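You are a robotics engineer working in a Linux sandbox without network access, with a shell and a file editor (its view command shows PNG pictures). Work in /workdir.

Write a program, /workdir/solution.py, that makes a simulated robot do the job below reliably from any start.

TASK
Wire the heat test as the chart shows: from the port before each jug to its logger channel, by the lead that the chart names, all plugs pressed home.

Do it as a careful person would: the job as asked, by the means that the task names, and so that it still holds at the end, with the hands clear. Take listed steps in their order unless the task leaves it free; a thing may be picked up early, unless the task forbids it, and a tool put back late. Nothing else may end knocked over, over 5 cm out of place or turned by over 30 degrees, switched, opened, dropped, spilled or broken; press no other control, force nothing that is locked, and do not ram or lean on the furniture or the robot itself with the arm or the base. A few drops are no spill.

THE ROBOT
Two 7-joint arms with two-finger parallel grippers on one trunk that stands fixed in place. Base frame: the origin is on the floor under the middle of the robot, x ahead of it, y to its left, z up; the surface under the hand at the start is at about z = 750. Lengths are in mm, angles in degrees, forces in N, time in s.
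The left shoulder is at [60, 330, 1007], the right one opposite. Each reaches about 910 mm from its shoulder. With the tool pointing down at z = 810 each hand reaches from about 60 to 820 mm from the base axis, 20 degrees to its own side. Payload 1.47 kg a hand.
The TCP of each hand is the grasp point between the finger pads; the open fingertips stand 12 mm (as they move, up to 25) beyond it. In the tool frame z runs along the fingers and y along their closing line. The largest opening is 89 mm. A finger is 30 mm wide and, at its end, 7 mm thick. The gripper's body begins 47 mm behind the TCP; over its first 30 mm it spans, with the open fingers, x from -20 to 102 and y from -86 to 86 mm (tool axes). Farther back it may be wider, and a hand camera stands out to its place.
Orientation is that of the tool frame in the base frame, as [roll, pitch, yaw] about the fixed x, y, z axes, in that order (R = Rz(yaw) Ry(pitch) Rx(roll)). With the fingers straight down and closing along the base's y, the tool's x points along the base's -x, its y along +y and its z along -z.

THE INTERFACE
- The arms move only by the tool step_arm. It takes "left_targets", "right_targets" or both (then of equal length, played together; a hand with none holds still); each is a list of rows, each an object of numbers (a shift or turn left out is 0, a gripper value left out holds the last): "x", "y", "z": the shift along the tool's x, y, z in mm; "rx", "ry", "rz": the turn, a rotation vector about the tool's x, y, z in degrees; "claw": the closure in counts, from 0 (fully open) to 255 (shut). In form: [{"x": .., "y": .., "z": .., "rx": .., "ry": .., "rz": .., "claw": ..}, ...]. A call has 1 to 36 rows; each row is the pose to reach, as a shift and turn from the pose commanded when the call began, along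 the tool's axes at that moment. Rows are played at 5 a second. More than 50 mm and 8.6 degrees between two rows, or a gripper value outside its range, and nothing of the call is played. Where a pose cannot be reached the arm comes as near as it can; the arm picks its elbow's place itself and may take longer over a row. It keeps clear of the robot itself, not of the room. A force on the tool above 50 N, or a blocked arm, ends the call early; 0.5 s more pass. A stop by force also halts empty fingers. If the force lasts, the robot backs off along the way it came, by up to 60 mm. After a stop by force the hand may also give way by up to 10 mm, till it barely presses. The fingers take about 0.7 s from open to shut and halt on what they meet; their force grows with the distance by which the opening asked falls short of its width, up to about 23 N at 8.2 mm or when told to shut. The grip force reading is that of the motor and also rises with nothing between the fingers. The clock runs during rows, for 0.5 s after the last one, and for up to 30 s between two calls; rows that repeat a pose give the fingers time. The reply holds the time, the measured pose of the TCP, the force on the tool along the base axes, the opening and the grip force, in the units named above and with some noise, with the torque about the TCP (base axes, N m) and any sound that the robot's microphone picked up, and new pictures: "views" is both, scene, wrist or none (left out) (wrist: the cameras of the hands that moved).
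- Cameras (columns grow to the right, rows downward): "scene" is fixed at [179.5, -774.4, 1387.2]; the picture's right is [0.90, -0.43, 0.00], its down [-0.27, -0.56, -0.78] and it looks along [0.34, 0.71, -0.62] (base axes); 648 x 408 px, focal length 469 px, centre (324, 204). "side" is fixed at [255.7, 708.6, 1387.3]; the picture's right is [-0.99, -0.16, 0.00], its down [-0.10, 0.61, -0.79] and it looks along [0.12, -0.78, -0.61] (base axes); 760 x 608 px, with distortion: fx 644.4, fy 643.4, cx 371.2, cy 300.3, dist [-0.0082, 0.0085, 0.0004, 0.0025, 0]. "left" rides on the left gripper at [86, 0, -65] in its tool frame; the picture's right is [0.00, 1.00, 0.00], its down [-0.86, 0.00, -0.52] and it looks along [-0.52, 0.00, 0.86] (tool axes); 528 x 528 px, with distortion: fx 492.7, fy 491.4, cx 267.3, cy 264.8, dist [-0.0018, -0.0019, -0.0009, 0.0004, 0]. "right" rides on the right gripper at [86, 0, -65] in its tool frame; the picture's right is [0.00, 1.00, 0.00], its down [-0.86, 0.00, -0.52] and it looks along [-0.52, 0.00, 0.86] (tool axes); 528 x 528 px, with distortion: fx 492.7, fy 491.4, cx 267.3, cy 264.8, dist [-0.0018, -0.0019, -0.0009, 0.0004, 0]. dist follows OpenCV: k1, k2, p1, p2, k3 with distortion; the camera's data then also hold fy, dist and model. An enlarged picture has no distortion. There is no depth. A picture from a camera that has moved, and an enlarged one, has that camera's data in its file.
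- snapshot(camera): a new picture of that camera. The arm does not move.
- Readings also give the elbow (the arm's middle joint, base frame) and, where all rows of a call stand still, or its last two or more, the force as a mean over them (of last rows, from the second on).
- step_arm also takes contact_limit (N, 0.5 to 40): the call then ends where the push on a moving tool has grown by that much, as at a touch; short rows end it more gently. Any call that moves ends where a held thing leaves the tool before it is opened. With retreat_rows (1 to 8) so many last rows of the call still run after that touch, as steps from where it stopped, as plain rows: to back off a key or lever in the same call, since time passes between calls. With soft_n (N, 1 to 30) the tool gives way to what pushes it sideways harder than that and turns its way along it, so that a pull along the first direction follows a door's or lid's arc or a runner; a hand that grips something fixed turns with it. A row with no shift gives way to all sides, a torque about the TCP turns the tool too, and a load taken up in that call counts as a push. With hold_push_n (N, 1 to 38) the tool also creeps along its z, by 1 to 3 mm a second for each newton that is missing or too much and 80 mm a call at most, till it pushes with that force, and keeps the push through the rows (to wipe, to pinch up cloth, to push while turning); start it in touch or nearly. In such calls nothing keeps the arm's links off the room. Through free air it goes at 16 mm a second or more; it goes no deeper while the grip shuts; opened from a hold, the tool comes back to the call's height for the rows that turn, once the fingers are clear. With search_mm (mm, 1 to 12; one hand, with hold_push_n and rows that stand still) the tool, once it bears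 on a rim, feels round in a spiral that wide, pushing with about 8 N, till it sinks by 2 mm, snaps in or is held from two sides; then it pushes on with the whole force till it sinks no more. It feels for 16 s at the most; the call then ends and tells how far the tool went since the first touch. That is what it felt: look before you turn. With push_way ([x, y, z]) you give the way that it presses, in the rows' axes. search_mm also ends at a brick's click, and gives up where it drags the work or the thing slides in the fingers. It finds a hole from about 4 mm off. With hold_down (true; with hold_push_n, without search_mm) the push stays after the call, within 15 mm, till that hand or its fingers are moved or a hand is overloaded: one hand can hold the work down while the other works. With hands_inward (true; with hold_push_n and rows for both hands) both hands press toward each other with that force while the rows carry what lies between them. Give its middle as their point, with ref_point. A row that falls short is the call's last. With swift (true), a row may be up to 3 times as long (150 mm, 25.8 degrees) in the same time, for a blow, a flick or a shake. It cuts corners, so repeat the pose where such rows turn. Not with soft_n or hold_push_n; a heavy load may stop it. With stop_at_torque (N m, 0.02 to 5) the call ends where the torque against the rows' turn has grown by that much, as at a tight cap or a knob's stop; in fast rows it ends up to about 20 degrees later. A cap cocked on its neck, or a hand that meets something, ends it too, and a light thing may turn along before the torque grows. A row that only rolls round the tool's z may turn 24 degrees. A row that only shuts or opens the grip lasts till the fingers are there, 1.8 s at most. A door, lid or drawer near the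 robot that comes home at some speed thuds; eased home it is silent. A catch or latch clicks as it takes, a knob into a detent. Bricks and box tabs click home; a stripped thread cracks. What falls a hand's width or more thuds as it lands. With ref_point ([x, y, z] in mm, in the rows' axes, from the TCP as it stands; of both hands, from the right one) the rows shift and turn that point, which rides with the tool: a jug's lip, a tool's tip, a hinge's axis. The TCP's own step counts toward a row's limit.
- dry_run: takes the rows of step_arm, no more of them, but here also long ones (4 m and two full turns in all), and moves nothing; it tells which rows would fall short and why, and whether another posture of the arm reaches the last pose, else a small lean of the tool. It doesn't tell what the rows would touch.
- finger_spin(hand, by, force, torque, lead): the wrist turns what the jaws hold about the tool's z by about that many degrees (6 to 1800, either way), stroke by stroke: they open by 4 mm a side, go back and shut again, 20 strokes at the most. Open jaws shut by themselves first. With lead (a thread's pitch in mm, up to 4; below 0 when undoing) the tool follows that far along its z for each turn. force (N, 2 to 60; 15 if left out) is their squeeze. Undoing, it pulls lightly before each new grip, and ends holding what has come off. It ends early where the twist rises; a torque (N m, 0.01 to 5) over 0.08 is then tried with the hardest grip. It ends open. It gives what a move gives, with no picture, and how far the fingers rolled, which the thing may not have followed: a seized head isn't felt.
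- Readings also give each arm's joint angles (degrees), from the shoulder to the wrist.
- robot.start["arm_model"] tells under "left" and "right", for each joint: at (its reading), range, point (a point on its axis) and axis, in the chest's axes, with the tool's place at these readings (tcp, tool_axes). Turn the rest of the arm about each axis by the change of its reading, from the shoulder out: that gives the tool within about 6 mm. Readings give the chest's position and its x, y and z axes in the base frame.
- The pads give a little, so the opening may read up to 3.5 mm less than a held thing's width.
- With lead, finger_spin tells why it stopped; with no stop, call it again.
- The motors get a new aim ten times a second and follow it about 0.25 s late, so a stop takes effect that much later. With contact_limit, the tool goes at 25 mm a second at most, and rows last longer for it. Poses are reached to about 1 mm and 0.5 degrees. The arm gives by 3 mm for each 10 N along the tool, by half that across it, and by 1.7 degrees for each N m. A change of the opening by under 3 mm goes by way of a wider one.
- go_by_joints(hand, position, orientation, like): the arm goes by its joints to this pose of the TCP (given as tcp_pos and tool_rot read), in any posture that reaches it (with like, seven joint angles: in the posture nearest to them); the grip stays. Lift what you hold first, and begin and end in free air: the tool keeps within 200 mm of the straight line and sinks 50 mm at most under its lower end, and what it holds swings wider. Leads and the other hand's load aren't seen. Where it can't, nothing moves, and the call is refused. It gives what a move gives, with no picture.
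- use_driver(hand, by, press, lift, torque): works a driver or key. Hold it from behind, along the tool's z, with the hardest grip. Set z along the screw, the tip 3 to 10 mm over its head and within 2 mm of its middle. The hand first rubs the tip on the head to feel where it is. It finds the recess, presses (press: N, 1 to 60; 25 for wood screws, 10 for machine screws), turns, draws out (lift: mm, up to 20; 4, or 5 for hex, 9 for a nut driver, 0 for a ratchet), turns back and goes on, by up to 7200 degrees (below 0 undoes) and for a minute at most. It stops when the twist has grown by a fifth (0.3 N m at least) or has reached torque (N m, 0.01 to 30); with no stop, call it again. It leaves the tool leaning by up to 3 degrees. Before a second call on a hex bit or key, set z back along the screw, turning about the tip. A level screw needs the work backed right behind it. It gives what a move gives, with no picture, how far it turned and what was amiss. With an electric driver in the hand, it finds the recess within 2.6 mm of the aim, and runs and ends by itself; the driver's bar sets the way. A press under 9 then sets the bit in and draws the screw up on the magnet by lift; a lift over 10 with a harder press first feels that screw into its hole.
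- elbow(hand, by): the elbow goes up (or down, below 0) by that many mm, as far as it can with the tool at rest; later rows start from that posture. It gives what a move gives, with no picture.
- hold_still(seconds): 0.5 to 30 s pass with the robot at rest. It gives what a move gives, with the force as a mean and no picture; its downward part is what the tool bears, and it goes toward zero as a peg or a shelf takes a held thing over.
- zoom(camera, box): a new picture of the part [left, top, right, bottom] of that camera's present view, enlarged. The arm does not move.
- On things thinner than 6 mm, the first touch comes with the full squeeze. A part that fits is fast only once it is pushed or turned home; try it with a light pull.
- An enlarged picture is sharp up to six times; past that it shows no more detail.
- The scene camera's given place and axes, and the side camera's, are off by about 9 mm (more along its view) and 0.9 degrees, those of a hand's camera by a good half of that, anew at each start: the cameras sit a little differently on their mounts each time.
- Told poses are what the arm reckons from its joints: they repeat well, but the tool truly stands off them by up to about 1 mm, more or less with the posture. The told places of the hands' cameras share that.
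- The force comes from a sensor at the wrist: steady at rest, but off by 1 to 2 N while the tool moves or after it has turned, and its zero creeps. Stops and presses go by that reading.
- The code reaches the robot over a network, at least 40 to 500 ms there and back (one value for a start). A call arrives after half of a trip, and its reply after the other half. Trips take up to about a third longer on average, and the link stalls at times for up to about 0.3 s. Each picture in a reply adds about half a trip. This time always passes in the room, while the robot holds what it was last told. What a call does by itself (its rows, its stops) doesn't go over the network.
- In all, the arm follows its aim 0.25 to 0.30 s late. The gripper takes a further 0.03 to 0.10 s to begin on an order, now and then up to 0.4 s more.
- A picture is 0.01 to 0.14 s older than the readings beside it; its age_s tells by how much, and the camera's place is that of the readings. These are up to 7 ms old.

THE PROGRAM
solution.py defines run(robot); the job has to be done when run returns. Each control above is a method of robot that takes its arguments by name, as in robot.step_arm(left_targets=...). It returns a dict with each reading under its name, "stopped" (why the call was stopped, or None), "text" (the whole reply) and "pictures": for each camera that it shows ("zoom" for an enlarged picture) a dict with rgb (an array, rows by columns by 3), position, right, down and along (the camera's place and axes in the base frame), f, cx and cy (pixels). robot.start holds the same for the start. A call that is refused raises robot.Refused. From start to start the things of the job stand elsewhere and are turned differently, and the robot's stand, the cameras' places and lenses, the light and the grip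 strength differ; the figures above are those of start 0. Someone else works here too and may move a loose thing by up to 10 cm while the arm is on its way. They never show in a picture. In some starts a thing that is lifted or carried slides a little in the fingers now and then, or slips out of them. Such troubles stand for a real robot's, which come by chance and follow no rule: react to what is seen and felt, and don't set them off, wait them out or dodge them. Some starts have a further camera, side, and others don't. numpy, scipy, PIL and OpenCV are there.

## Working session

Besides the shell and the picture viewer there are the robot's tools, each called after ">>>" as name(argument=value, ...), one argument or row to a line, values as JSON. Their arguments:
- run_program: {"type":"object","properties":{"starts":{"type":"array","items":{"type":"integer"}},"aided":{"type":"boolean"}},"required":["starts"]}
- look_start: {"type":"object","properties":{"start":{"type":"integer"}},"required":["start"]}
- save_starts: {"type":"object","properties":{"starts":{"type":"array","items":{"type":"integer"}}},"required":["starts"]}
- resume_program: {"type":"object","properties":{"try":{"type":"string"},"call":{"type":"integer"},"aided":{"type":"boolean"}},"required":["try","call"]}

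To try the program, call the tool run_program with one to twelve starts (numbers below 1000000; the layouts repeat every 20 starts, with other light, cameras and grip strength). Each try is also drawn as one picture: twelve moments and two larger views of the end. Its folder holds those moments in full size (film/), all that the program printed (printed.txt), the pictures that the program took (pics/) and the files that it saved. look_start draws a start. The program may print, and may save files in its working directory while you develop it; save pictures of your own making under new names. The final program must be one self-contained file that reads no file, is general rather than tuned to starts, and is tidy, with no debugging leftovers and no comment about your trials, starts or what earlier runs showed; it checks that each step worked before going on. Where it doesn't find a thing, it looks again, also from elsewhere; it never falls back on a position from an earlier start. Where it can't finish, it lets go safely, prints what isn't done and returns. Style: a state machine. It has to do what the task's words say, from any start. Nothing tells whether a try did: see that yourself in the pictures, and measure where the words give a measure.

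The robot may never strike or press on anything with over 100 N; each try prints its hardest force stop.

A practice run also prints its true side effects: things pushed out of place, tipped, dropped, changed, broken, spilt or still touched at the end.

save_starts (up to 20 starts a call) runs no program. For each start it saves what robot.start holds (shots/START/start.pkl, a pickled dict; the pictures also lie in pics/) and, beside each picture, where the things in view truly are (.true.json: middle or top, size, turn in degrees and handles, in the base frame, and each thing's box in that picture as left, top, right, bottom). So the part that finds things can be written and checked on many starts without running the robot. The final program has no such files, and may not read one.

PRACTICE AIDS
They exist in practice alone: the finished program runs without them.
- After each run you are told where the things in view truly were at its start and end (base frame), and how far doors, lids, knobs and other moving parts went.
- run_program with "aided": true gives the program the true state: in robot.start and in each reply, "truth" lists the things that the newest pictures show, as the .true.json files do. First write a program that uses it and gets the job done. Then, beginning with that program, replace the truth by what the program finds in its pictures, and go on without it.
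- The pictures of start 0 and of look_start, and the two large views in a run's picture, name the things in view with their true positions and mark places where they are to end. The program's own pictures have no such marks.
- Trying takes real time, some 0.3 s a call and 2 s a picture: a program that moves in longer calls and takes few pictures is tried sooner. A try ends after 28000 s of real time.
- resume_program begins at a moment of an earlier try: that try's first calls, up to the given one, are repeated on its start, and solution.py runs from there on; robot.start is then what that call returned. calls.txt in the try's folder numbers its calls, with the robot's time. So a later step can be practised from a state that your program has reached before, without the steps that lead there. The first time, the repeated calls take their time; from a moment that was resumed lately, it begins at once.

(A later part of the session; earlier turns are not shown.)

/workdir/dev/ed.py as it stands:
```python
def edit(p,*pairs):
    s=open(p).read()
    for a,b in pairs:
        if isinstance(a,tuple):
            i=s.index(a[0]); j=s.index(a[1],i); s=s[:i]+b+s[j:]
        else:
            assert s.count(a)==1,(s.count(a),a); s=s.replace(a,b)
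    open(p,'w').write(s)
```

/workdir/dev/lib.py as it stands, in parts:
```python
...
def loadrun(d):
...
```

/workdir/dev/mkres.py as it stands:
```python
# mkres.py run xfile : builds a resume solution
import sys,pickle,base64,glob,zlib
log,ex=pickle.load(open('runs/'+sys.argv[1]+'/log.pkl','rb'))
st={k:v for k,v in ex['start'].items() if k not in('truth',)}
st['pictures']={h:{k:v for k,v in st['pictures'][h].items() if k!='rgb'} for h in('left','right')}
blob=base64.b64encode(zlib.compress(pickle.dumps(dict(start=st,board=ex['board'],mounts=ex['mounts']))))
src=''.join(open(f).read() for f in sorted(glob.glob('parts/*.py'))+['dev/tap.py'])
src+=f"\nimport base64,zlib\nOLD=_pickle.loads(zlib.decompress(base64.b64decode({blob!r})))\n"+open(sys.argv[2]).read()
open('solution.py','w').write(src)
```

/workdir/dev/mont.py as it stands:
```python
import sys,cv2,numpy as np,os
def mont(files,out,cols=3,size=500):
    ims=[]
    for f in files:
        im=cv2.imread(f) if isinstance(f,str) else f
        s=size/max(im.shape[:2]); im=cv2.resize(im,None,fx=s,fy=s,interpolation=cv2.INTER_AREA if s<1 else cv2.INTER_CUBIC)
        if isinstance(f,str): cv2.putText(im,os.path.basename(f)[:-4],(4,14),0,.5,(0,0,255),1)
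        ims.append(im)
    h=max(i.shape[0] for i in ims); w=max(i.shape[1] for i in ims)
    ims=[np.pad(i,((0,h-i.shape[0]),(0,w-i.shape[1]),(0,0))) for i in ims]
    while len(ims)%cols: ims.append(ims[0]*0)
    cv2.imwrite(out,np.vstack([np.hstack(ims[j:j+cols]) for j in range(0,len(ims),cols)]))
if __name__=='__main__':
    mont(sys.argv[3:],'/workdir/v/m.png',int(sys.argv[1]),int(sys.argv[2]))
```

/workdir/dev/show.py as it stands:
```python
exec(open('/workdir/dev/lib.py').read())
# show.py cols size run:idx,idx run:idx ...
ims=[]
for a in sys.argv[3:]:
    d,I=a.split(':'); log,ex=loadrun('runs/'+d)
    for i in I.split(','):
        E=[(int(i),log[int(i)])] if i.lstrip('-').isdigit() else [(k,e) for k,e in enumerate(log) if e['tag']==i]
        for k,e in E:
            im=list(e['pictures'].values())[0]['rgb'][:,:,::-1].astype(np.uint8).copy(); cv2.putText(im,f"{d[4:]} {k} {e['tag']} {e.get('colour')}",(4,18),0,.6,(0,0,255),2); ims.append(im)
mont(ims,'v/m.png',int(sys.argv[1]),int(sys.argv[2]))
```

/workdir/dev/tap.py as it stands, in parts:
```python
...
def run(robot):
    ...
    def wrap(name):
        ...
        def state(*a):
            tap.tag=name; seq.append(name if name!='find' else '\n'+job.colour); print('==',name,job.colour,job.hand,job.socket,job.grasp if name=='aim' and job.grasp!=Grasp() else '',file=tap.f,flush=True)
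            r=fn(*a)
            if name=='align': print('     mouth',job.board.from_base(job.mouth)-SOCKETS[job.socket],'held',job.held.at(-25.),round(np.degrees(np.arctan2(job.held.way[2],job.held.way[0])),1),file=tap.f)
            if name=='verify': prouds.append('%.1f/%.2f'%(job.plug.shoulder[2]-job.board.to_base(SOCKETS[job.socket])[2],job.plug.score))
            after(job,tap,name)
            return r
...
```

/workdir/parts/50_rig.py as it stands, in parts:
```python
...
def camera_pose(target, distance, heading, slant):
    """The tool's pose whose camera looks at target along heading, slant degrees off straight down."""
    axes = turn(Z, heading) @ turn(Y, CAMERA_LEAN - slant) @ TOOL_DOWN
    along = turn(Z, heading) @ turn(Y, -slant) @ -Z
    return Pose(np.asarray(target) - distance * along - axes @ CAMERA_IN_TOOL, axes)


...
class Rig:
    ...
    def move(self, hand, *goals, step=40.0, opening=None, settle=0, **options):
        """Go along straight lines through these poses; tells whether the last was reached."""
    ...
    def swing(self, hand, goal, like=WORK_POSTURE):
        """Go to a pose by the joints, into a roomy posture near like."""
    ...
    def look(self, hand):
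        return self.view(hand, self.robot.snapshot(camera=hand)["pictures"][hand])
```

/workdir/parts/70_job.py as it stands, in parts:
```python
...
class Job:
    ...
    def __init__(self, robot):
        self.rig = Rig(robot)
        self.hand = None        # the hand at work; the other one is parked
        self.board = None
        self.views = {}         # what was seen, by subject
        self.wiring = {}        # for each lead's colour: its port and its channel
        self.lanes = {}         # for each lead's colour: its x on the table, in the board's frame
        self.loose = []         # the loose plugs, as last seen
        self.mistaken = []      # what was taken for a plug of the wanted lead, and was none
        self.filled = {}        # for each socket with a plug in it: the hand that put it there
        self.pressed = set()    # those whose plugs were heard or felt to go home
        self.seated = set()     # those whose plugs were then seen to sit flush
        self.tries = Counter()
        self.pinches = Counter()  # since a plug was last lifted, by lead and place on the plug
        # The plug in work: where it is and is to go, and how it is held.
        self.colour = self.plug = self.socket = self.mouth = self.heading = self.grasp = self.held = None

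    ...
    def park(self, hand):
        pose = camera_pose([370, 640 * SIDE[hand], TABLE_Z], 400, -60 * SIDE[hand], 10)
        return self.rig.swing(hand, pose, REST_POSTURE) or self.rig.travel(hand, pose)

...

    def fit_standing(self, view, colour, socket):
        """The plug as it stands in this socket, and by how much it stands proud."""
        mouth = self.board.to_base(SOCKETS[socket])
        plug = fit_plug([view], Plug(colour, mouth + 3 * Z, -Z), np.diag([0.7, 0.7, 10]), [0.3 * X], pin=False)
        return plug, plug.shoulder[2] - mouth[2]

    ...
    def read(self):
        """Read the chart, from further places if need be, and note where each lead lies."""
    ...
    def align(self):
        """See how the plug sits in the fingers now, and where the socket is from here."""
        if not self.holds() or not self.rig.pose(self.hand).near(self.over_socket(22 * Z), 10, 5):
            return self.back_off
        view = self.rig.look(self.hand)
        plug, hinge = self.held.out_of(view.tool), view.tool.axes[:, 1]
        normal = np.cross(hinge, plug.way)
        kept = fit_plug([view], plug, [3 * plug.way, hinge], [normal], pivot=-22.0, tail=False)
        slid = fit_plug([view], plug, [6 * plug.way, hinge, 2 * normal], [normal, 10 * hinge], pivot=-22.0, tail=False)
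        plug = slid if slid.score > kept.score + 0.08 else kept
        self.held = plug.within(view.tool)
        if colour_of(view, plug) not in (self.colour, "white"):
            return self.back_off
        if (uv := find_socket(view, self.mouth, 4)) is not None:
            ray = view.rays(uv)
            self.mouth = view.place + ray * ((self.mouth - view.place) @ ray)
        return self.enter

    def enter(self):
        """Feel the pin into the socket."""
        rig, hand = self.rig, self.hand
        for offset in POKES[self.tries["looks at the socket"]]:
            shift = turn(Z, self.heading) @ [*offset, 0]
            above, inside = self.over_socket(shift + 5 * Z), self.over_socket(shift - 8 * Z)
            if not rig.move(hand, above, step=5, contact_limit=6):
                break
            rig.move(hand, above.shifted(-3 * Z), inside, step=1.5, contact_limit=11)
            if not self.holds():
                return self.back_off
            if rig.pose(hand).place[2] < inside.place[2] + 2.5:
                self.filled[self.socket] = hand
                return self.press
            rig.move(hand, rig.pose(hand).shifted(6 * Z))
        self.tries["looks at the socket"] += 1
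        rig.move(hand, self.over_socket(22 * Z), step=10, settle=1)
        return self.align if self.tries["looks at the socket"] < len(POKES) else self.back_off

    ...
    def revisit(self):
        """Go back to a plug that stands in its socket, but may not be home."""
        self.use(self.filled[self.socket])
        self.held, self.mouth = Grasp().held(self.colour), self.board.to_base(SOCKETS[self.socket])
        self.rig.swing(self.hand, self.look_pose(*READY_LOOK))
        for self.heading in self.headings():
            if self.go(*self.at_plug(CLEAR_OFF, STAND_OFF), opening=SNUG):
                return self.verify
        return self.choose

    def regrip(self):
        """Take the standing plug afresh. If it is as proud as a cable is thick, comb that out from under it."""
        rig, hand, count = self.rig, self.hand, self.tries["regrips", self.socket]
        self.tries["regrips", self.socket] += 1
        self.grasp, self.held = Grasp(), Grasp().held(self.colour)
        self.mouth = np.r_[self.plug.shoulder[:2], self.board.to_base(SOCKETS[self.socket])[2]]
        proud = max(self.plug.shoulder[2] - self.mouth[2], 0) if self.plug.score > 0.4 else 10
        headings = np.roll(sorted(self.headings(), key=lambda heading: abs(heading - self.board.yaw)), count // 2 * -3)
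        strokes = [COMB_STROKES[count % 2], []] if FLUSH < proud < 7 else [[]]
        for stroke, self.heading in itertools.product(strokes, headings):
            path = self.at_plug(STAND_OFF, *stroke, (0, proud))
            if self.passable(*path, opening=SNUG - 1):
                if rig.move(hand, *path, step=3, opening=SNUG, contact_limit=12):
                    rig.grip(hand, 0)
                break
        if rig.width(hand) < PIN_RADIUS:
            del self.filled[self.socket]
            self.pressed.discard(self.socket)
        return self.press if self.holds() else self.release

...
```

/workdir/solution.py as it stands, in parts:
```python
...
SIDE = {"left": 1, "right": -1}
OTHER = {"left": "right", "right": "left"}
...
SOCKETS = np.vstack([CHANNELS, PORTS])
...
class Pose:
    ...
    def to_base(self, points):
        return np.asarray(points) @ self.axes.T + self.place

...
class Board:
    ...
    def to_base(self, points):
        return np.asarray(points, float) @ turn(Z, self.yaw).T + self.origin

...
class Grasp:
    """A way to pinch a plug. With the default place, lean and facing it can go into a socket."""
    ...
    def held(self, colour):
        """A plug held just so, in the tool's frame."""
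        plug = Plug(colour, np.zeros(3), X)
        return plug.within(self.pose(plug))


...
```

View /workdir/v/m.png

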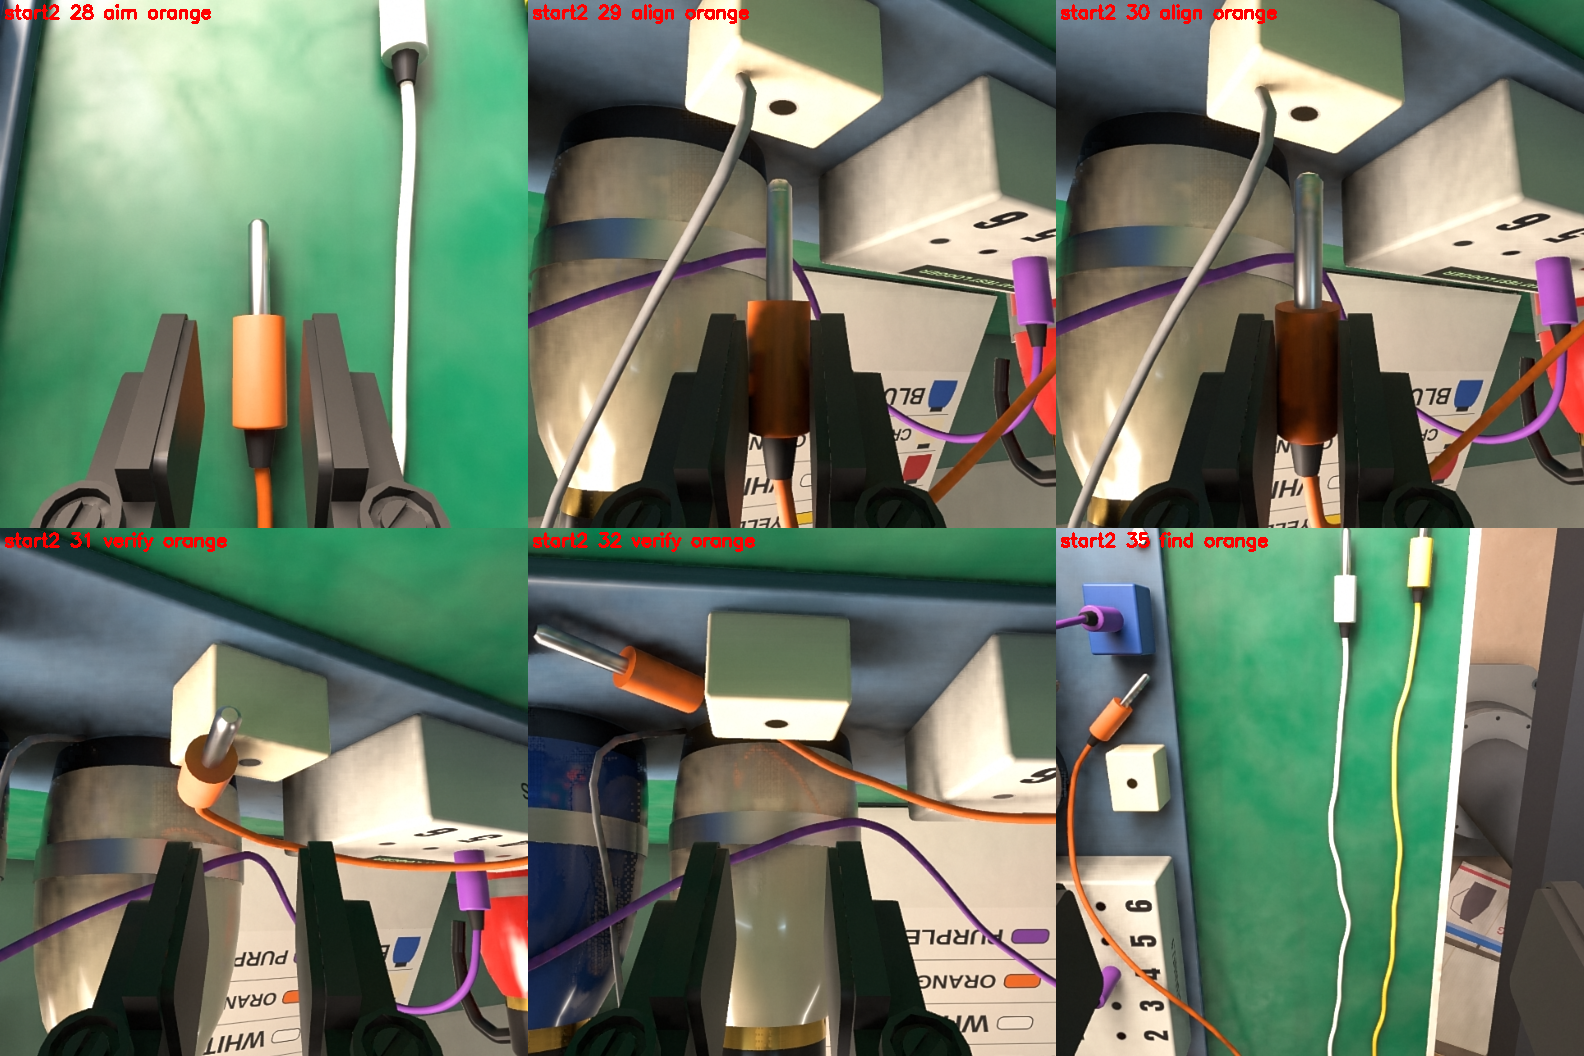

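```bash
cd /workdir && cat dev/lib.py; cat > dev/tilt.py <<'E'
import re,glob,sys
for d in sorted(sum((glob.glob('runs/'+a+'*') for a in sys.argv[1:]),[])):
    out=[]
    try: T=open(d+'/trace.txt').read()
    except: continue
    for blk in T.split('== ')[1:]:
        if blk.startswith('align'):
            F=re.findall(r'head (\S+) tilt (\S+) s (\S+) moved \[(.*?)\] ?(?:err \[(.*?)\] tilt (\S+))?',blk)
            if len(F)==2: out.append('%s:%s/%+.2f'%(F[0][5],F[1][1],float(F[1][2])-float(F[0][2])))
    print(d[5:],*out)
E
python dev/tilt.py 0
```

```text
import glob,pickle,time,sys,json,re,os
exec(''.join(open(f).read() for f in sorted(glob.glob('/workdir/parts/*.py'))))
sys.path.insert(0,'/workdir/dev')
from mont import mont
np.set_printoptions(precision=1,suppress=True,linewidth=170)
def loadrun(d):
    log,extra=pickle.load(open(d+'/log.pkl','rb'))
    st=extra.get('start') or pickle.load(open('/workdir/shots/%s/start.pkl'%re.search(r'start(\d+)',d)[1],'rb'))
    class R: start=st
    rig=Rig(R); rig.mounts=extra.get('mounts') or rig.mounts
    extra['views0']=[rig.view(h,st['pictures'][h]) for h in SIDE if 'rgb' in st['pictures'][h]]; extra['rig']=rig
    for e in log:
        for k,p in e['pictures'].items():
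            p['rgb']=cv2.imdecode(p['rgb'],1)
            h=k if k in SIDE else e['hand']
            if h not in SIDE: continue
            rig.reading=e['reading']; e['view']=rig.view(h,p)
    return log,extra
def draw(view,plugs,im=None,scale=1):
    if im is None: im=cv2.resize(view.rgb[:,:,::-1].astype(np.uint8),None,fx=scale,fy=scale,interpolation=cv2.INTER_CUBIC)
    for p in plugs:
        uv=view.project(p.shoulder+OUTLINE_POINTS[:,:3]@outline_frames(view,p.shoulder[None],p.way[None])[0])
        for u in (uv+.5)*scale-.5: cv2.circle(im,(int(u[0]*16),int(u[1]*16)),16,(255,255,0),-1,cv2.LINE_AA,4)
    return im
005_start1
005_start17
005_start7
006_start0
007_start10
008_start0
008_start14
008_start3
008_start9
009_start12 1:2.1/+0.03 2:6.1/+0.07 1:2.6/+0.01 1:4.7/+0.05 4:4.2/+0.05 1:7.0/+0.04 1:0.9/+0.00 1:5.7/+0.05
009_start14 3:2.7/+0.02 1:5.1/+0.08 2:2.4/+0.04 2:4.1/+0.08 0:7.8/+0.01 2:1.9/+0.02 4:5.9/+0.12
009_start5 1:2.0/+0.03 1:6.6/+0.05 4:5.3/+0.03 0:6.2/+0.05 1:2.3/+0.01 1:4.7/+0.06 1:1.0/+0.00 1:8.2/-0.01
009_start9 1:2.6/+0.02 0:1.7/+0.05 1:3.2/+0.05 1:2.7/+0.04 1:2.1/+0.03 1:2.2/-0.03 1:3.3/+0.02 1:2.4/+0.03
010_start1 1:1.3/+0.05 1:3.8/+0.06 2:2.1/+0.06 5:13.3/+0.10 5:4.2/+0.08 1:0.5/+0.07 6:7.2/+0.13 2:2.4/+0.04 1:2.4/+0.02
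010_start14 1:3.9/+0.03 1:5.6/+0.07 0:2.9/+0.00 4:7.3/+0.12 1:0.5/+0.05 3:9.2/+0.09 2:7.6/+0.07 2:1.5/+0.02 3:3.7/+0.02
010_start7 1:3.7/+0.07 1:2.3/+0.09 1:1.6/+0.01 2:2.9/+0.02 1:2.1/+0.02 2:4.6/+0.12 4:5.0/+0.09 1:8.2/+0.04
010_start8 2:1.5/+0.03 1:3.9/+0.05 1:2.2/+0.06 1:6.5/+0.09 1:1.5/+0.01 1:2.1/+0.04 1:1.7/+0.02 1:2.6/+0.06
011_start1 1:2.2/+0.04 1:5.5/+0.09 1:2.6/+0.02 1:3.9/+0.04 3:4.1/+0.04 2:0.3/+0.01
011_start11 1:2.5/+0.06 1:2.6/+0.07 1:2.3/+0.04 4:6.4/+0.11 1:1.7/+0.03 8:8.7/+0.10 1:1.2/+0.02 1:2.5/+0.08
011_start15 1:0.6/+0.04 1:2.3/+0.07 1:2.7/+0.01 1:1.5/+0.07 3:1.9/+0.08 2:10.3/+0.05 0:1.9/+0.03 3:4.7/+0.05
011_start17 1:3.1/+0.10 0:4.7/+0.07 1:3.3/+0.09 1:3.1/+0.02 1:0.8/+0.02 0:2.9/+0.05 1:1.8/+0.03 0:3.0/+0.03
011_start18 1:3.9/+0.05 1:2.7/+0.02 1:0.6/+0.03 0:3.5/+0.07 1:11.3/-0.02 1:0.7/-0.01 1:4.3/+0.08
011_start19 2:2.5/+0.05 1:3.0/+0.09 1:3.0/+0.03 1:2.0/+0.00 0:1.4/+0.04 2:2.9/+0.03 1:3.2/+0.03 1:3.2/+0.04
012_start11
014_start11 1:3.6/+0.05
015_start1 2:4.0/+0.06 1:2.2/+0.00
016_start1 1:1.9/+0.02 1:5.1/+0.06 1:2.6/+0.01 1:3.7/+0.05 1:2.6/+0.03 5:6.9/+0.14 1:0.6/+0.01 2:3.1/+0.02
016_start10 1:1.9/+0.05 1:3.6/+0.04 1:2.6/+0.05 1:4.5/+0.04 1:0.6/+0.02 1:6.9/+0.08 1:3.4/+0.00 5:6.4/+0.12
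016_start13 1:2.6/+0.06 1:3.8/+0.07 0:2.3/+0.04 1:1.7/+0.09 1:3.2/+0.00 1:1.8/+0.03 1:2.6/+0.03
016_start16 1:2.9/+0.04 1:6.2/+0.03 0:3.1/+0.04 1:2.8/+0.07 1:1.8/+0.02 3:8.9/+0.01 1:2.8/+0.03 1:5.8/+0.05
016_start18 1:3.6/+0.04 1:6.8/+0.00 2:1.9/+0.03 3:6.8/+0.04 0:3.0/+0.07 1:4.4/+0.03 1:1.8/+0.01 1:3.0/+0.05
016_start2 3:5.4/+0.10 0:8.3/+0.05 8:9.3/+0.06 22:13.8/+0.05 1:0.1/+0.04 1:2.7/+0.01 1:1.3/+0.02 1:1.6/+0.02 3:5.2/+0.15 1:7.5/+0.05
016_start4 1:1.6/+0.05 1:5.1/+0.05 0:2.1/+0.00 1:1.5/+0.04 0:1.5/+0.00 0:8.3/+0.03 4:5.1/+0.10 3:3.7/+0.08
016_start6 1:3.1/+0.05 2:3.2/+0.07 1:4.4/+0.05 1:3.4/+0.05 4:5.2/+0.08 2:4.7/+0.10 1:2.8/+0.04 1:2.1/+0.03
```

```bash
cd /workdir && cat > dev/prd.py <<'E'
import re,glob,sys
for d in sorted(sum((glob.glob('runs/'+a+'*') for a in sys.argv[1:]),[])):
    out=[]
    try: T=open(d+'/trace.txt').read()
    except: continue
    m=None
    for blk in T.split('== ')[1:]:
        if blk.startswith('align'):
            m=re.search(r'mouth \[(.*?)\]',blk); m=m and [float(x) for x in m[1].split()]
        if blk.startswith('verify') and m:
            k=int(blk.split()[3]); f=re.search(r'fit \w+ \[(.*?)\].*? s (\S+).*err \[(.*?)\]',blk)
            if f:
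                z=float(f[1].split()[2])-(55 if k<6 else 39)
                out.append('%d:%.1f(%.1f)'%(k,z,m[2]))
            m=None
    print(d[5:],*out)
E
python dev/prd.py 01; cat parts/20_board.py; python dev/show.py 4 400 016_start13:verify >/dev/null; grep -c verify runs/016_start13/trace.txt
```

```text
010_start1
010_start14
010_start7
010_start8
011_start1
011_start11
011_start15
011_start17
011_start18
011_start19
012_start11
014_start11 4:0.8(0.6)
015_start1 6:0.6(0.5) 1:-0.2(0.0)
016_start1 9:0.0(-0.4) 3:-0.1(0.2) 8:-0.2(-0.4) 0:0.1(0.2) 7:0.3(0.2) 4:-0.6(-0.3) 6:0.4(0.4) 1:-0.3(-0.5)
016_start10 9:-0.6(-0.3) 3:-1.5(-1.2) 8:0.5(-0.2) 0:-1.5(-1.1) 7:-0.7(-0.3) 4:0.0(-0.3) 6:-0.8(-0.6) 1:0.0(-0.3)
016_start13 9:2.5(1.9) 0:-1.1(-0.3) 8:2.1(1.8) 7:-0.8(-0.2) 4:1.5(1.3) 6:-1.0(-0.5) 1:3.1(2.4)
016_start16 9:-0.5(-0.7) 3:-1.0(-0.4) 8:-0.5(-0.6) 0:0.3(-0.3) 7:-0.4(-0.2) 4:-0.7(-0.5) 6:0.8(0.2) 1:-0.1(-0.3)
016_start18 9:1.0(0.3) 3:-1.0(-0.6) 7:-1.5(-1.0) 4:0.7(0.0) 8:0.5(0.2) 0:-1.4(-1.0) 6:-0.8(-1.1) 1:0.8(-0.2)
016_start2 9:0.4(0.1) 3:-0.7(-0.4) 8:-4.2(0.1) 8:0.2(0.3) 7:-0.4(0.0) 4:1.8(0.0) 6:0.5(0.1) 1:-0.4(-0.1) 0:-0.3(-0.4)
016_start4 9:-0.8(-0.8) 3:-1.9(-1.2) 8:-0.6(-1.1) 0:-1.6(-1.4) 7:-2.0(-1.4) 4:-0.7(-1.2) 6:-1.6(-1.9) 1:-1.2(-1.6)
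016_start6 9:0.3(0.0) 3:-0.2(-0.1) 8:0.3(-0.1) 0:-0.5(-0.2) 7:-0.5(-0.2) 4:0.0(-0.3) 6:-0.6(-0.6) 1:0.3(-0.3)
# ---------------------------------------------------------------- the board

@dataclass
class Board:
    origin: np.ndarray
    yaw: float

    def to_base(self, points):
        return np.asarray(points, float) @ turn(Z, self.yaw).T + self.origin

    def from_base(self, points):
        return (np.asarray(points, float) - self.origin) @ turn(Z, self.yaw)


def ring_score(image, per_mm):
    """How well the edges round each pixel of a plan view make a socket's rim, up to 1."""
    smooth = cv2.GaussianBlur(image, (0, 0), 0.35 * per_mm)
    gx, gy = (cv2.Sobel(smooth, cv2.CV_32F, *way) * per_mm / 8 for way in ((1, 0), (0, 1)))
    strength = (gx * gx + gy * gy).sum(2) + 30
    reach = np.arange(-5 * per_mm, 5 * per_mm + 1) / per_mm
    spot = reach[None, :] + 1j * reach[:, None]
    ring = np.exp(-0.5 * ((abs(spot) - SOCKET_RADIUS) / 0.5) ** 2)
    kernel = ring / ring.sum() * np.exp(2j * np.angle(spot))
    return (cv2.filter2D((gx * gx - gy * gy).sum(2) / strength, -1, kernel.real)
            + cv2.filter2D((2 * gx * gy).sum(2) / strength, -1, kernel.imag))


def find_board(views):
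    """The board's rough place from the pattern of its ten sockets, or None."""
    xs, ys = np.arange(300.0, 780.0), np.arange(-650.0, 650.0)
    rims = {}
    for height in np.unique(SOCKETS[:, 2]):
        best = np.zeros((len(xs), len(ys)), np.float32)
        for view in views:
            plan, seen = view.colours(level_grid(xs, ys, TABLE_Z + height))
            best = np.maximum(best, ring_score(plan, 1) * seen)
        best = cv2.dilate(np.clip((best - 0.5) / 0.35, 0, 1), np.ones((11, 11)))
        rims[height] = cv2.GaussianBlur(best, (0, 0), 3)
    top, board = 4.0, None
    for yaw in np.arange(-24.0, 24.1, 1.0):
        total = 0
        for x, y, height in SOCKETS @ turn(Z, yaw).T:
            shift = np.array([[1, 0, -y], [0, 1, -x]])
            total = total + cv2.warpAffine(rims[round(height)], shift, (len(ys), len(xs)))
        _, score, _, (j, i) = cv2.minMaxLoc(total)
        if score > top:
            top, board = score, Board(np.array([xs[i], ys[j], TABLE_Z]), yaw)
    return board


def find_socket(view, place, reach):
    """The pixel of the socket within reach of this place, or None."""
    per_mm = 4
    span = np.arange(-(reach + 5) * per_mm, (reach + 5) * per_mm + 1) / per_mm
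    grid = level_grid(place[0] + span, place[1] + span, place[2])
    plan, seen = view.colours(grid)
    whole = ndimage.minimum_filter(seen, 10 * per_mm + 1, mode="constant")
    score = ring_score(plan, per_mm) * whole
    _, top, _, (j, i) = cv2.minMaxLoc(score)
    if top < 0.7:
        return None
    near = np.s_[i - 5:i + 6, j - 5:j + 6]
    weight = np.maximum(score[near] - 0.95 * top, 0)
    return view.project(np.tensordot(weight, grid[near], 2) / weight.sum())


# A fingertip's outline at this opening, in the tool's plane x = 15: its edges' ends as (y from the pad, z).
SURVEY_OPENING = 45.0
FINGER_EDGES = np.array([[(3.0, 21.8), (6.7, 21.8)], [(7.5, 21.0), (7.5, 7.0)],
                         [(8.3, 5.0), (10.0, 5.0)], [(10.8, 4.0), (10.8, -6.0)]])


def finger_points(view, side, places):
    y, z = np.moveaxis(places, -1, 0)
    return view.tool.to_base(np.stack([np.full_like(y, 15.0), side * (view.opening / 2 + y), z], -1))


def find_finger(view, side, reach):
    """The pixel of the first point of a fingertip's outline, within reach of where it should be, or None."""
    span = np.linspace(-reach, reach, 61)
    shifts = np.stack(np.meshgrid(span, span), -1).reshape(-1, 1, 1, 2)
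    places = np.linspace(FINGER_EDGES[:, 0], FINGER_EDGES[:, 1], 6) + shifts
    outward = unit(FINGER_EDGES[:, 1] - FINGER_EDGES[:, 0]) @ [[0, 0.45], [-0.45, 0]]
    inner, outer = (view.colours(finger_points(view, side, places + way))[0].max(-1) for way in (-outward, outward))
    scores = np.sqrt(np.maximum((outer - inner) / (outer + inner + 20), 0).mean(1)).mean(1)
    if scores.max() < 0.3:
        return None
    return view.project(finger_points(view, side, places[scores.argmax(), 0, 0]))


def calibrate(views, board):
    """Fit the board's place and both cameras' mounts to the sockets and fingertips seen.

    Returns the board and the mounts, or None if too little was seen where it fits.
    """
    def unpack(p):
        mounts = {"left": p[4:10], "right": p[10:16]}
        for view in views:
            view.remount(mounts[view.hand])
        return Board(p[:3], p[3]), mounts

    def misses(p):
        places = unpack(p)[0].to_base(SOCKETS)
        sightings = [(view, places[k], uv) for view, k, uv in sockets] + fingers
        return np.reshape([(view.project(place) - uv) / view.focal * np.linalg.norm(place - view.place)
                           for view, place, uv in sightings], (-1, 2))

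    start = fit = np.r_[board.origin, board.yaw, np.zeros(12)]
    spread = np.r_[50, 50, 1, 10, np.tile([4, 4, 6, 0.5, 0.5, 0.5], 2)]
    for reach in (14, 6, 3):
        places = unpack(fit)[0].to_base(SOCKETS)
        sockets = [(view, k, uv) for view in views for k, place in enumerate(places)
                   if (uv := find_socket(view, place, reach)) is not None]
        fingers = [(view, finger_points(view, side, FINGER_EDGES[0, 0]), uv) for view in views for side in (1, -1)
                   if abs(view.opening - SURVEY_OPENING) < 3 and (uv := find_finger(view, side, reach)) is not None]
        fit = least_squares(lambda p: np.r_[misses(p).ravel(), 0.6 * (p - start) / spread],
                            fit, loss="soft_l1", f_scale=0.7).x
    fitting = np.split(np.linalg.norm(misses(fit), axis=1) < 1.5, [len(sockets)])
    for sightings, fits, needed in zip((sockets, fingers), fitting, (12, 4)):
        hands = [view.hand for view, _, _ in itertools.compress(sightings, fits)]
        if min(map(hands.count, SIDE)) < needed:
            return None
    return unpack(fit)


49
```

```bash
cd /workdir && ls runs/*/pics/*zoom*.json | head -5; f=$(ls runs/*/pics/*zoom*.json | head -1); cat $f; echo; ls $(dirname $f) | head -20; grep -h zoom $(dirname $f)/../calls.txt | head -3
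```

```text
runs/002_start0/pics/024_zoom.json
runs/002_start0/pics/049_zoom.json
runs/003_start0/pics/003_zoom.json
runs/003_start0/pics/012_zoom.json
runs/003_start0/pics/013_zoom.json
{"position": [314.9, 165.1, 1046.5], "right": [-0.0026, 1.0, 0.0002], "down": [0.858, 0.0022, 0.5136], "along": [0.5136, 0.0015, -0.858], "f": 1995.8, "cx": 273.4, "cy": 263.1, "age_s": 0.036}
000_left.json
000_left.png
000_right.json
000_right.png
000_scene.json
000_scene.png
000_side.json
000_side.png
003_left.json
003_left.png
006_left.json
006_left.png
008_left.json
008_left.png
011_left.json
011_left.png
013_left.json
013_left.png
016_left.json
016_left.png
20 26.1 s zoom
40 54.5 s zoom
```

```bash
cd /workdir && for f in runs/003_start0/pics/01[0-4]*.json; do echo $f; cat $f; echo; done; grep -n zoom runs/003_start0/solution.py; python -c "
import cv2
for k in('003','012','013'): print(cv2.imread('runs/003_start0/pics/%s_zoom.png'%k).shape)"; cat dev/x_comb.py; cat dev/tr.sh
```

```text
runs/003_start0/pics/011_left.json
{"position": [371.8, 285.8, 886.1], "right": [0.9999, 0.0114, -0.0023], "down": [0.0105, -0.9707, -0.2402], "along": [-0.0049, 0.2402, -0.9707], "f": 492.7, "cx": 267.3, "cy": 264.8, "fy": 491.4, "dist": [-0.0018, -0.0019, -0.0009, 0.0004, 0], "model": "radial", "age_s": 0.022}
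runs/003_start0/pics/012_zoom.json
{"position": [255.7, 708.6, 1387.3], "right": [-0.9877, -0.1562, 0.0], "down": [-0.0958, 0.6056, -0.79], "along": [0.1234, -0.7803, -0.6131], "f": 2223.5, "cx": 523.3, "cy": -375.5, "age_s": 0.053}
runs/003_start0/pics/013_zoom.json
{"position": [179.5, -774.4, 1387.2], "right": [0.9014, -0.433, 0.0], "down": [-0.2691, -0.5603, -0.7833], "along": [0.3392, 0.7061, -0.6216], "f": 2452.5, "cx": 904.6, "cy": 507.4, "age_s": 0.052}
runs/003_start0/pics/014_left.json
{"position": [370.9, 246.7, 1016.1], "right": [0.9998, 0.0176, 0.0009], "down": [0.0173, -0.9715, -0.2364], "along": [-0.0034, 0.2364, -0.9717], "f": 492.7, "cx": 267.3, "cy": 264.8, "fy": 491.4, "dist": [-0.0018, -0.0019, -0.0009, 0.0004, 0], "model": "radial", "age_s": 0.025}
runs/003_start0/pics/014_scene.json
{"position": [179.5, -774.4, 1387.2], "right": [0.9014, -0.433, 0.0], "down": [-0.2691, -0.5603, -0.7833], "along": [0.3392, 0.7061, -0.6216], "f": 468.9, "cx": 324.0, "cy": 204.0, "age_s": 0.023}
36:    def zoom(s,c,box,tag=None): return s.take(s.robot.zoom(camera=c,box=box),tag)
73:def zoomat(r,cam,P,half,tag=None):
77:    return r.zoom(cam,[int(u-k),int(v-k),int(u+k),int(v+k)],tag)
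87:    zoomat(r,h,B,50)
94:    zoomat(r,'side',B,100);zoomat(r,'scene',B,100)
106:    zoomat(r,'right',hole+[0,0,40],70)
(528, 528, 3)
(607, 760, 3)
(408, 648, 3)
def main(job,tap):
    done(job,9,3,8,0,7,4); job.seated.remove(0); job.hand='left'; go_on(job.choose)
#!/bin/bash
grep -v -e snapshot -e 'every row is in reach' $1/trace.txt | sed -E "s/step_arm //; s/'(left|right)_targets': //; s/ e \[[^]]*\]//; s/, /,/g; s/the force on the tool changed by as much as was asked.*/TOUCH/; s/; the commanded pose[^']*//" | cut -c1-${2:-210}
```

```bash
cd /workdir && cp -r parts parts_016 && cat > /tmp/e.py <<'E'
exec(open('dev/ed.py').read())
edit('parts/50_rig.py',('''        return self.view(hand, self.robot.snapshot(camera=hand)["pictures"][hand])
''','''        return self.view(hand, self.robot.snapshot(camera=hand)["pictures"][hand])

    def zoom(self, hand):
        """The middle third of this hand's view, enlarged."""
        height, width = self.robot.start["pictures"][hand]["rgb"].shape[:2]
        box = [width // 3, height // 3, 2 * width // 3, 2 * height // 3]
        return self.view(hand, self.robot.zoom(camera=hand, box=box)["pictures"]["zoom"])
'''))
edit('parts/70_job.py',('''    def fit_standing(self, view, colour, socket):
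        """The plug as it stands in this socket, and by how much it stands proud."""
        mouth = self.board.to_base(SOCKETS[socket])
''','''    def side_views(self):
        """The socket and the pin over it as the other hand sees them, across this hand's line of sight."""
        other, views = OTHER[self.hand], []
        poses = [camera_pose(self.mouth + 30 * Z, 420, self.heading + across * SIDE[self.hand], 55)
                 for across in (90, 70, 110)]
        if any(self.rig.swing(other, pose) and self.rig.move(other, pose, settle=1) for pose in poses):
            views.append(self.rig.zoom(other))
        self.park(other)
        return views

    def fit_standing(self, view, colour, socket):
        """The plug as it stands in this socket, and by how much it stands proud."""
        mouth = self.mouths[socket]
'''),
('''        view = self.rig.look(self.hand)
        plug, hinge =''','''        self.side_views()
        view = self.rig.look(self.hand)
        plug, hinge ='''),
('''                self.filled[self.socket] = hand
''','''                self.filled[self.socket], self.mouths[self.socket] = hand, self.mouth
'''),
('''        self.pressed = set() ''','''        self.mouths = {}        # and where that hand saw the socket's mouth
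        self.pressed = set() '''),
('Grasp().held(self.colour), self.board.to_base(SOCKETS[self.socket])','Grasp().held(self.colour), self.mouths[self.socket]'),
('self.board.to_base(SOCKETS[self.socket])[2]]','self.mouths[self.socket][2]]'))
edit('dev/tap.py',("job.board.to_base(SOCKETS[job.socket])[2],job.plug.score","job.mouths[job.socket][2],job.plug.score"))
edit('dev/mkres.py',("if k!='rgb'} for h in('left','right')}","if k!='rgb'}|{'rgb':__import__('numpy').zeros((528,528,3),'uint8')} for h in('left','right')}"))
E
python /tmp/e.py && cat parts/*.py dev/tap.py > solution.py && python -c "import solution"
```

```text
(no output)
```

>>> run_program(
  starts=[13,2,11],
  aided=true,
)

```text
start 13: the program ran to its end; ended at 658 s after 379 calls; force stops 0; side effects: none; picture: runs/017_start13/film.png
truly, at the start (base frame, mm): yellow lead middle [346.0, 74.0, 753.0]; yellow plug middle [346.0, 359.0, 757.0], turned 0.0 degrees; yellow plug middle [342.0, -211.0, 757.0], turned 179.0 degrees; white lead middle [387.0, 11.0, 753.0]; white plug middle [381.0, 296.0, 757.0], turned 1.0 degrees; white plug middle [388.0, -274.0, 757.0], turned -180.0 degrees; orange lead middle [422.0, 73.0, 753.0]; orange plug middle [416.0, 358.0, 757.0], turned 1.0 degrees; orange plug middle [424.0, -212.0, 757.0], turned -180.0 degrees; purple lead middle [475.0, 48.0, 753.0]; purple plug middle [481.0, 333.0, 757.0], turned -1.0 degrees; purple plug middle [465.0, -237.0, 757.0], turned 178.0 degrees
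truly, at the end (base frame, mm): yellow lead middle [538.0, 166.0, 823.0]; yellow plug middle [539.0, 305.0, 793.0], turned -27.0 degrees; yellow plug middle [567.0, 75.0, 809.0], turned -176.0 degrees; white lead middle [535.0, 66.0, 819.0]; white plug middle [539.0, 195.0, 793.0], turned -25.0 degrees; white plug middle [567.0, -15.0, 809.0], turned -177.0 degrees; orange lead middle [536.0, 5.0, 822.0]; orange plug middle [567.0, 105.0, 809.0], turned -4.0 degrees; orange plug middle [539.0, -135.0, 793.0], turned -155.0 degrees; purple lead middle [562.0, -97.0, 825.0]; purple plug middle [567.0, 15.0, 809.0], turned -6.0 degrees; purple plug middle [539.0, -245.0, 793.0], turned -156.0 degrees; brass guide bush middle [640.0, 710.0, 763.0], turned -90.0 degrees; grey spacer middle [620.0, 840.0, 772.0], turned -90.0 degrees
survey read choose 
purple OK; purple OK; orange OK; orange OK; white OK; white OK; yellow OK; yellow OK inspect finish | t 657.5 calls 379 pics 60 {'rip': 3, 'snap': 8} 0.7/1.13 -0.6/1.20 0.2/1.00 -0.2/1.21 -0.5/0.91 0.0/0.98 -0.2/1.19 0.5/1.13

start 2: the program ran to its end; ended at 600 s after 418 calls; force stops 0; side effects: none; picture: runs/017_start2/film.png
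truly, at the start (base frame, mm): yellow lead middle [295.0, -57.0, 753.0]; yellow plug middle [298.0, 228.0, 757.0], turned -1.0 degrees; yellow plug middle [287.0, -342.0, 757.0], turned 178.0 degrees; white lead middle [340.0, -34.0, 753.0]; white plug middle [338.0, 251.0, 757.0], turned 1.0 degrees; white plug middle [338.0, -319.0, 757.0], turned 180.0 degrees; orange lead middle [374.0, 84.0, 753.0]; orange plug middle [361.0, 368.0, 757.0], turned 3.0 degrees; orange plug middle [383.0, -201.0, 757.0], turned -178.0 degrees; purple lead middle [437.0, -72.0, 753.0]; purple plug middle [438.0, 213.0, 757.0], turned 0.0 degrees; purple plug middle [431.0, -357.0, 757.0], turned 179.0 degrees
truly, at the end (base frame, mm): yellow lead middle [489.0, 117.0, 825.0]; yellow plug middle [489.0, 255.0, 793.0], turned -22.0 degrees; yellow plug middle [517.0, 25.0, 809.0], turned -176.0 degrees; white lead middle [496.0, 10.0, 825.0]; white plug middle [489.0, 145.0, 793.0], turned -23.0 degrees; white plug middle [517.0, -65.0, 809.0], turned 168.0 degrees; orange lead middle [485.0, -46.0, 821.0]; orange plug middle [517.0, 55.0, 809.0], turned -4.0 degrees; orange plug middle [489.0, -185.0, 793.0], turned -157.0 degrees; purple lead middle [553.0, -158.0, 831.0]; purple plug middle [517.0, -35.0, 809.0], turned -49.0 degrees; purple plug middle [489.0, -295.0, 793.0], turned -156.0 degrees; grey spacer middle [570.0, 790.0, 772.0], turned -90.0 degrees; brass guide bush middle [650.0, 660.0, 763.0], turned -90.0 degrees; grey spacer middle [645.0, 790.0, 772.0], turned -90.0 degrees
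survey read choose 
purple close_in plan aim pinch lift lay_down choose 
purple OK; purple close_in plan aim pinch lift lay_down choose 
purple OK; orange OK; orange OK; white OK; white OK; yellow OK; yellow OK inspect finish | t 599.4 calls 418 pics 66 {'rip': 4, 'snap': 8} 0.1/1.16 -0.3/1.18 0.0/1.16 -0.1/1.25 0.0/0.93 0.3/0.95 0.6/1.22 0.1/1.15

start 11: the program ran to its end; ended at 793 s after 468 calls; force stops 0; side effects: none; picture: runs/017_start11/film.png
truly, at the start (base frame, mm): yellow lead middle [430.0, 53.0, 753.0]; yellow plug middle [440.0, 337.0, 757.0], turned 179.0 degrees; yellow plug middle [427.0, -232.0, 757.0], turned 7.0 degrees; white lead middle [413.0, -54.0, 753.0]; white plug middle [427.0, 228.0, 757.0], turned 0.0 degrees; white plug middle [387.0, -336.0, 757.0], turned 175.0 degrees; orange lead middle [468.0, -37.0, 753.0]; orange plug middle [470.0, 248.0, 757.0], turned 0.0 degrees; orange plug middle [461.0, -322.0, 757.0], turned 179.0 degrees; purple lead middle [524.0, -9.0, 753.0]; purple plug middle [527.0, 276.0, 757.0], turned -1.0 degrees; purple plug middle [516.0, -294.0, 757.0], turned 178.0 degrees
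truly, at the end (base frame, mm): yellow lead middle [610.0, 136.0, 827.0]; yellow plug middle [589.0, 255.0, 793.0], turned -41.0 degrees; yellow plug middle [617.0, 25.0, 809.0], turned -158.0 degrees; white lead middle [605.0, 43.0, 856.0]; white plug middle [589.0, 145.0, 793.0], turned -161.0 degrees; white plug middle [617.0, -65.0, 809.0], turned -13.0 degrees; orange lead middle [572.0, -46.0, 810.0]; orange plug middle [617.0, 55.0, 809.0], turned -7.0 degrees; orange plug middle [589.0, -185.0, 793.0], turned -155.0 degrees; purple lead middle [612.0, -149.0, 827.0]; purple plug middle [617.0, -35.0, 809.0], turned -6.0 degrees; purple plug middle [589.0, -295.0, 793.0], turned -157.0 degrees; brass guide bush middle [690.0, 660.0, 763.0], turned -90.0 degrees; grey spacer middle [670.0, 790.0, 772.0], turned -90.0 degrees
survey read choose 
purple OK; purple OK; orange OK; orange OK; yellow OK; yellow OK; white close_in plan aim pinch lift carry align enter press release verify regrip press release verify regrip press release verify regrip release verify regrip press release verify withdraw choose 
white OK inspect finish | t 792.9 calls 468 pics 64 {'rip': 4, 'snap': 8} 0.4/1.05 -0.3/1.17 0.3/1.11 0.5/1.17 -1.0/1.13 0.3/0.91 3.5/0.87 3.4/0.99 3.0/1.03 3.7/0.76 0.1/0.73 0.0/1.04
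```

```bash
cd /workdir && cat > /tmp/s.py <<'E'
exec(open('/workdir/dev/lib.py').read())
ims=[]
for d in ('017_start13','017_start2','017_start11'):
    log,ex=loadrun('runs/'+d)
    for e in log:
        if 'zoom' in e['pictures']: ims.append(e['pictures']['zoom']['rgb'][:,:,::-1].copy())
mont(ims,'v/m.png',6,300)
E
python /tmp/s.py; grep -A9 '^== align' runs/017_start13/trace.txt | cut -c1-200 | head -40
```

```text
== align purple right 9 
57 go_by_joints left {} t 93.5 [410.8, -40.2, 1034.7] [180.0, 23.6, 121.5] F [0.4, 0.0, -0.6] w 44.9 q [-32, -29, 66, 122, 45, 55, 136] e [-0.01, 0.08, 0.05] 
58 step_arm left {'left_targets': 2} t 94.9 [412.4, -39.0, 1034.5] [180.0, 24.2, 122.1] F [0.5, 0.0, -0.5] w 44.9 q [-32, -30, 65, 122, 45, 54, 136] e [-0.01, 0.09, 0.03] 
59 zoom left {'box': [176, 176, 352, 352]} 2.99 times; it has an f, cx and cy of its own pic 13
60 go_by_joints left {} t 98.8 [364.8, 649.6, 1052.2] [-180.0, -21.3, 119.9] F [0.4, -0.7, 0.1] w 44.9 q [-43, -10, 7, 117, -21, 72, 90] e [0.12, 0.1, 0.04] 
61 snapshot right {} taken pic 14
     fit purple [ -27.4 -274.7   90.4] head -107 tilt 0.4 s 0.91 moved [-0.2  0.3 -1. ] err [2.1 2.5 0.7] tilt 1
     fit purple [ -27.2 -274.3   90.1] head -154 tilt 3.4 s 0.94 moved [ 0.   0.6 -1.3] err [2.5 2.9 0.5] tilt 1
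     mouth [ 1.6 -0.3  1.8] held [-9.2  0.4 22.4] 44.9
== enter purple right 9 
--
== align purple left 3 
98 go_by_joints right {} t 166.5 [439.0, -185.9, 1050.0] [179.8, 23.8, -122.3] F [-0.5, -0.2, 0.2] w 88.8 q [-37, -37, 38, 133, 46, 71, 106] e [-0.01, -0.03, 0.0] 
99 step_arm right {'right_targets': 2} t 167.8 [439.7, -185.2, 1051.1] [-179.6, 23.7, -122.0] F [-0.1, 0.3, 0.6] w 88.8 q [-37, -37, 38, 133, 46, 70, 106] e [-0.07, 0.02, -0.01] 
100 zoom right {'box': [176, 176, 352, 352]} 2.99 times; it has an f, cx and cy of its own pic 19
101 go_by_joints right {} t 171.8 [364.2, -650.3, 1052.2] [179.9, -21.1, -119.8] F [-0.5, 0.5, 0.7] w 88.8 q [-42, -10, 6, 117, -21, 72, 89] e [-0.05, -0.04, 0.06] 
102 snapshot left {} taken pic 20
     fit purple [ -0.3 -15.9 105.4] head -123 tilt 0.8 s 0.87 moved [-0.1 -0.1 -1.6] err [ 2.2  0.2 -1.2] tilt 1
     fit purple [ -1.4 -15.  105.4] head 155 tilt 2.4 s 0.93 moved [-1.2  0.8 -1.6] err [ 1.2  1.  -1.2] tilt 1
     mouth [0.  0.1 0. ] held [-9.   0.3 21.9] 45.1
== enter purple left 3 
--
== align orange right 8 
140 go_by_joints left {} t 241.5 [412.2, 71.3, 1034.8] [-179.9, 24.0, 121.7] F [-0.2, -0.4, 0.3] w 88.8 q [-28, -38, 48, 133, 50, 63, 120] e [0.08, 0.0, 0.02] 
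141 step_arm left {'left_targets': 2} t 242.8 [412.1, 69.7, 1033.5] [-179.9, 23.4, 121.7] F [0.0, -0.2, 0.4] w 88.8 q [-28, -38, 48, 133, 49, 63, 120] e [0.05, 0.03, 0.0] 
142 zoom left {'box': [176, 176, 352, 352]} 2.99 times; it has an f, cx and cy of its own pic 25
143 go_by_joints left {} t 247.0 [364.3, 650.8, 1052.1] [-179.9, -21.3, 120.1] F [0.2, -0.9, 0.5] w 88.8 q [-42, -10, 6, 117, -21, 72, 90] e [0.11, 0.03, -0.04] 
144 snapshot right {} taken pic 26
     fit orange [ -27.6 -163.9   90.7] head -74 tilt 0.2 s 0.88 moved [-0.2  0.4 -1.3] err [2.3 3.2 0. ] tilt 1
     fit orange [ -28.2 -164.4   90.9] head -119 tilt 0.9 s 0.92 moved [-0.9 -0.1 -1. ] err [1.7 2.8 0.3] tilt 1
     mouth [ 1.5 -0.2  1.9] held [-8.8  0.5 22.5] 45.1
== enter orange right 8 
--
== align orange left 0 
182 go_by_joints right {} t 316.8 [439.3, -96.0, 1050.1] [180.0, 23.6, -122.3] F [-0.3, -0.1, -0.2] w 88.8 q [-33, -35, 47, 129, 46, 65, 118] e [0.01, -0.04, -0.01] 
183 step_arm right {'right_targets': 2} t 318.1 [439.5, -94.4, 1050.9] [-179.8, 24.0, -122.2] F [-0.4, -0.4, -0.1] w 88.8 q [-32, -35, 47, 129, 47, 64, 118] e [0.04, -0.04, 0.0] 
184 zoom right {'box': [176, 176, 352, 352]} 2.99 times; it has an f, cx and cy of its own pic 31
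185 go_by_joints right {} t 321.3 [363.0, -653.0, 1051.3] [-179.9, -20.9, -120.0] F [-0.3, 0.7, 0.7] w 88.8 q [-43, -10, 6, 117, -21, 72, 89] e [-0.09, -0.01, 0.05] 
186 snapshot left {} taken pic 32
     fit orange [  1.5  75.1 104.9] head -126 tilt 0.9 s 1.0 moved [-0.1 -0.1 -0.9] err [ 1.3  0.2 -0.8] tilt 1
```

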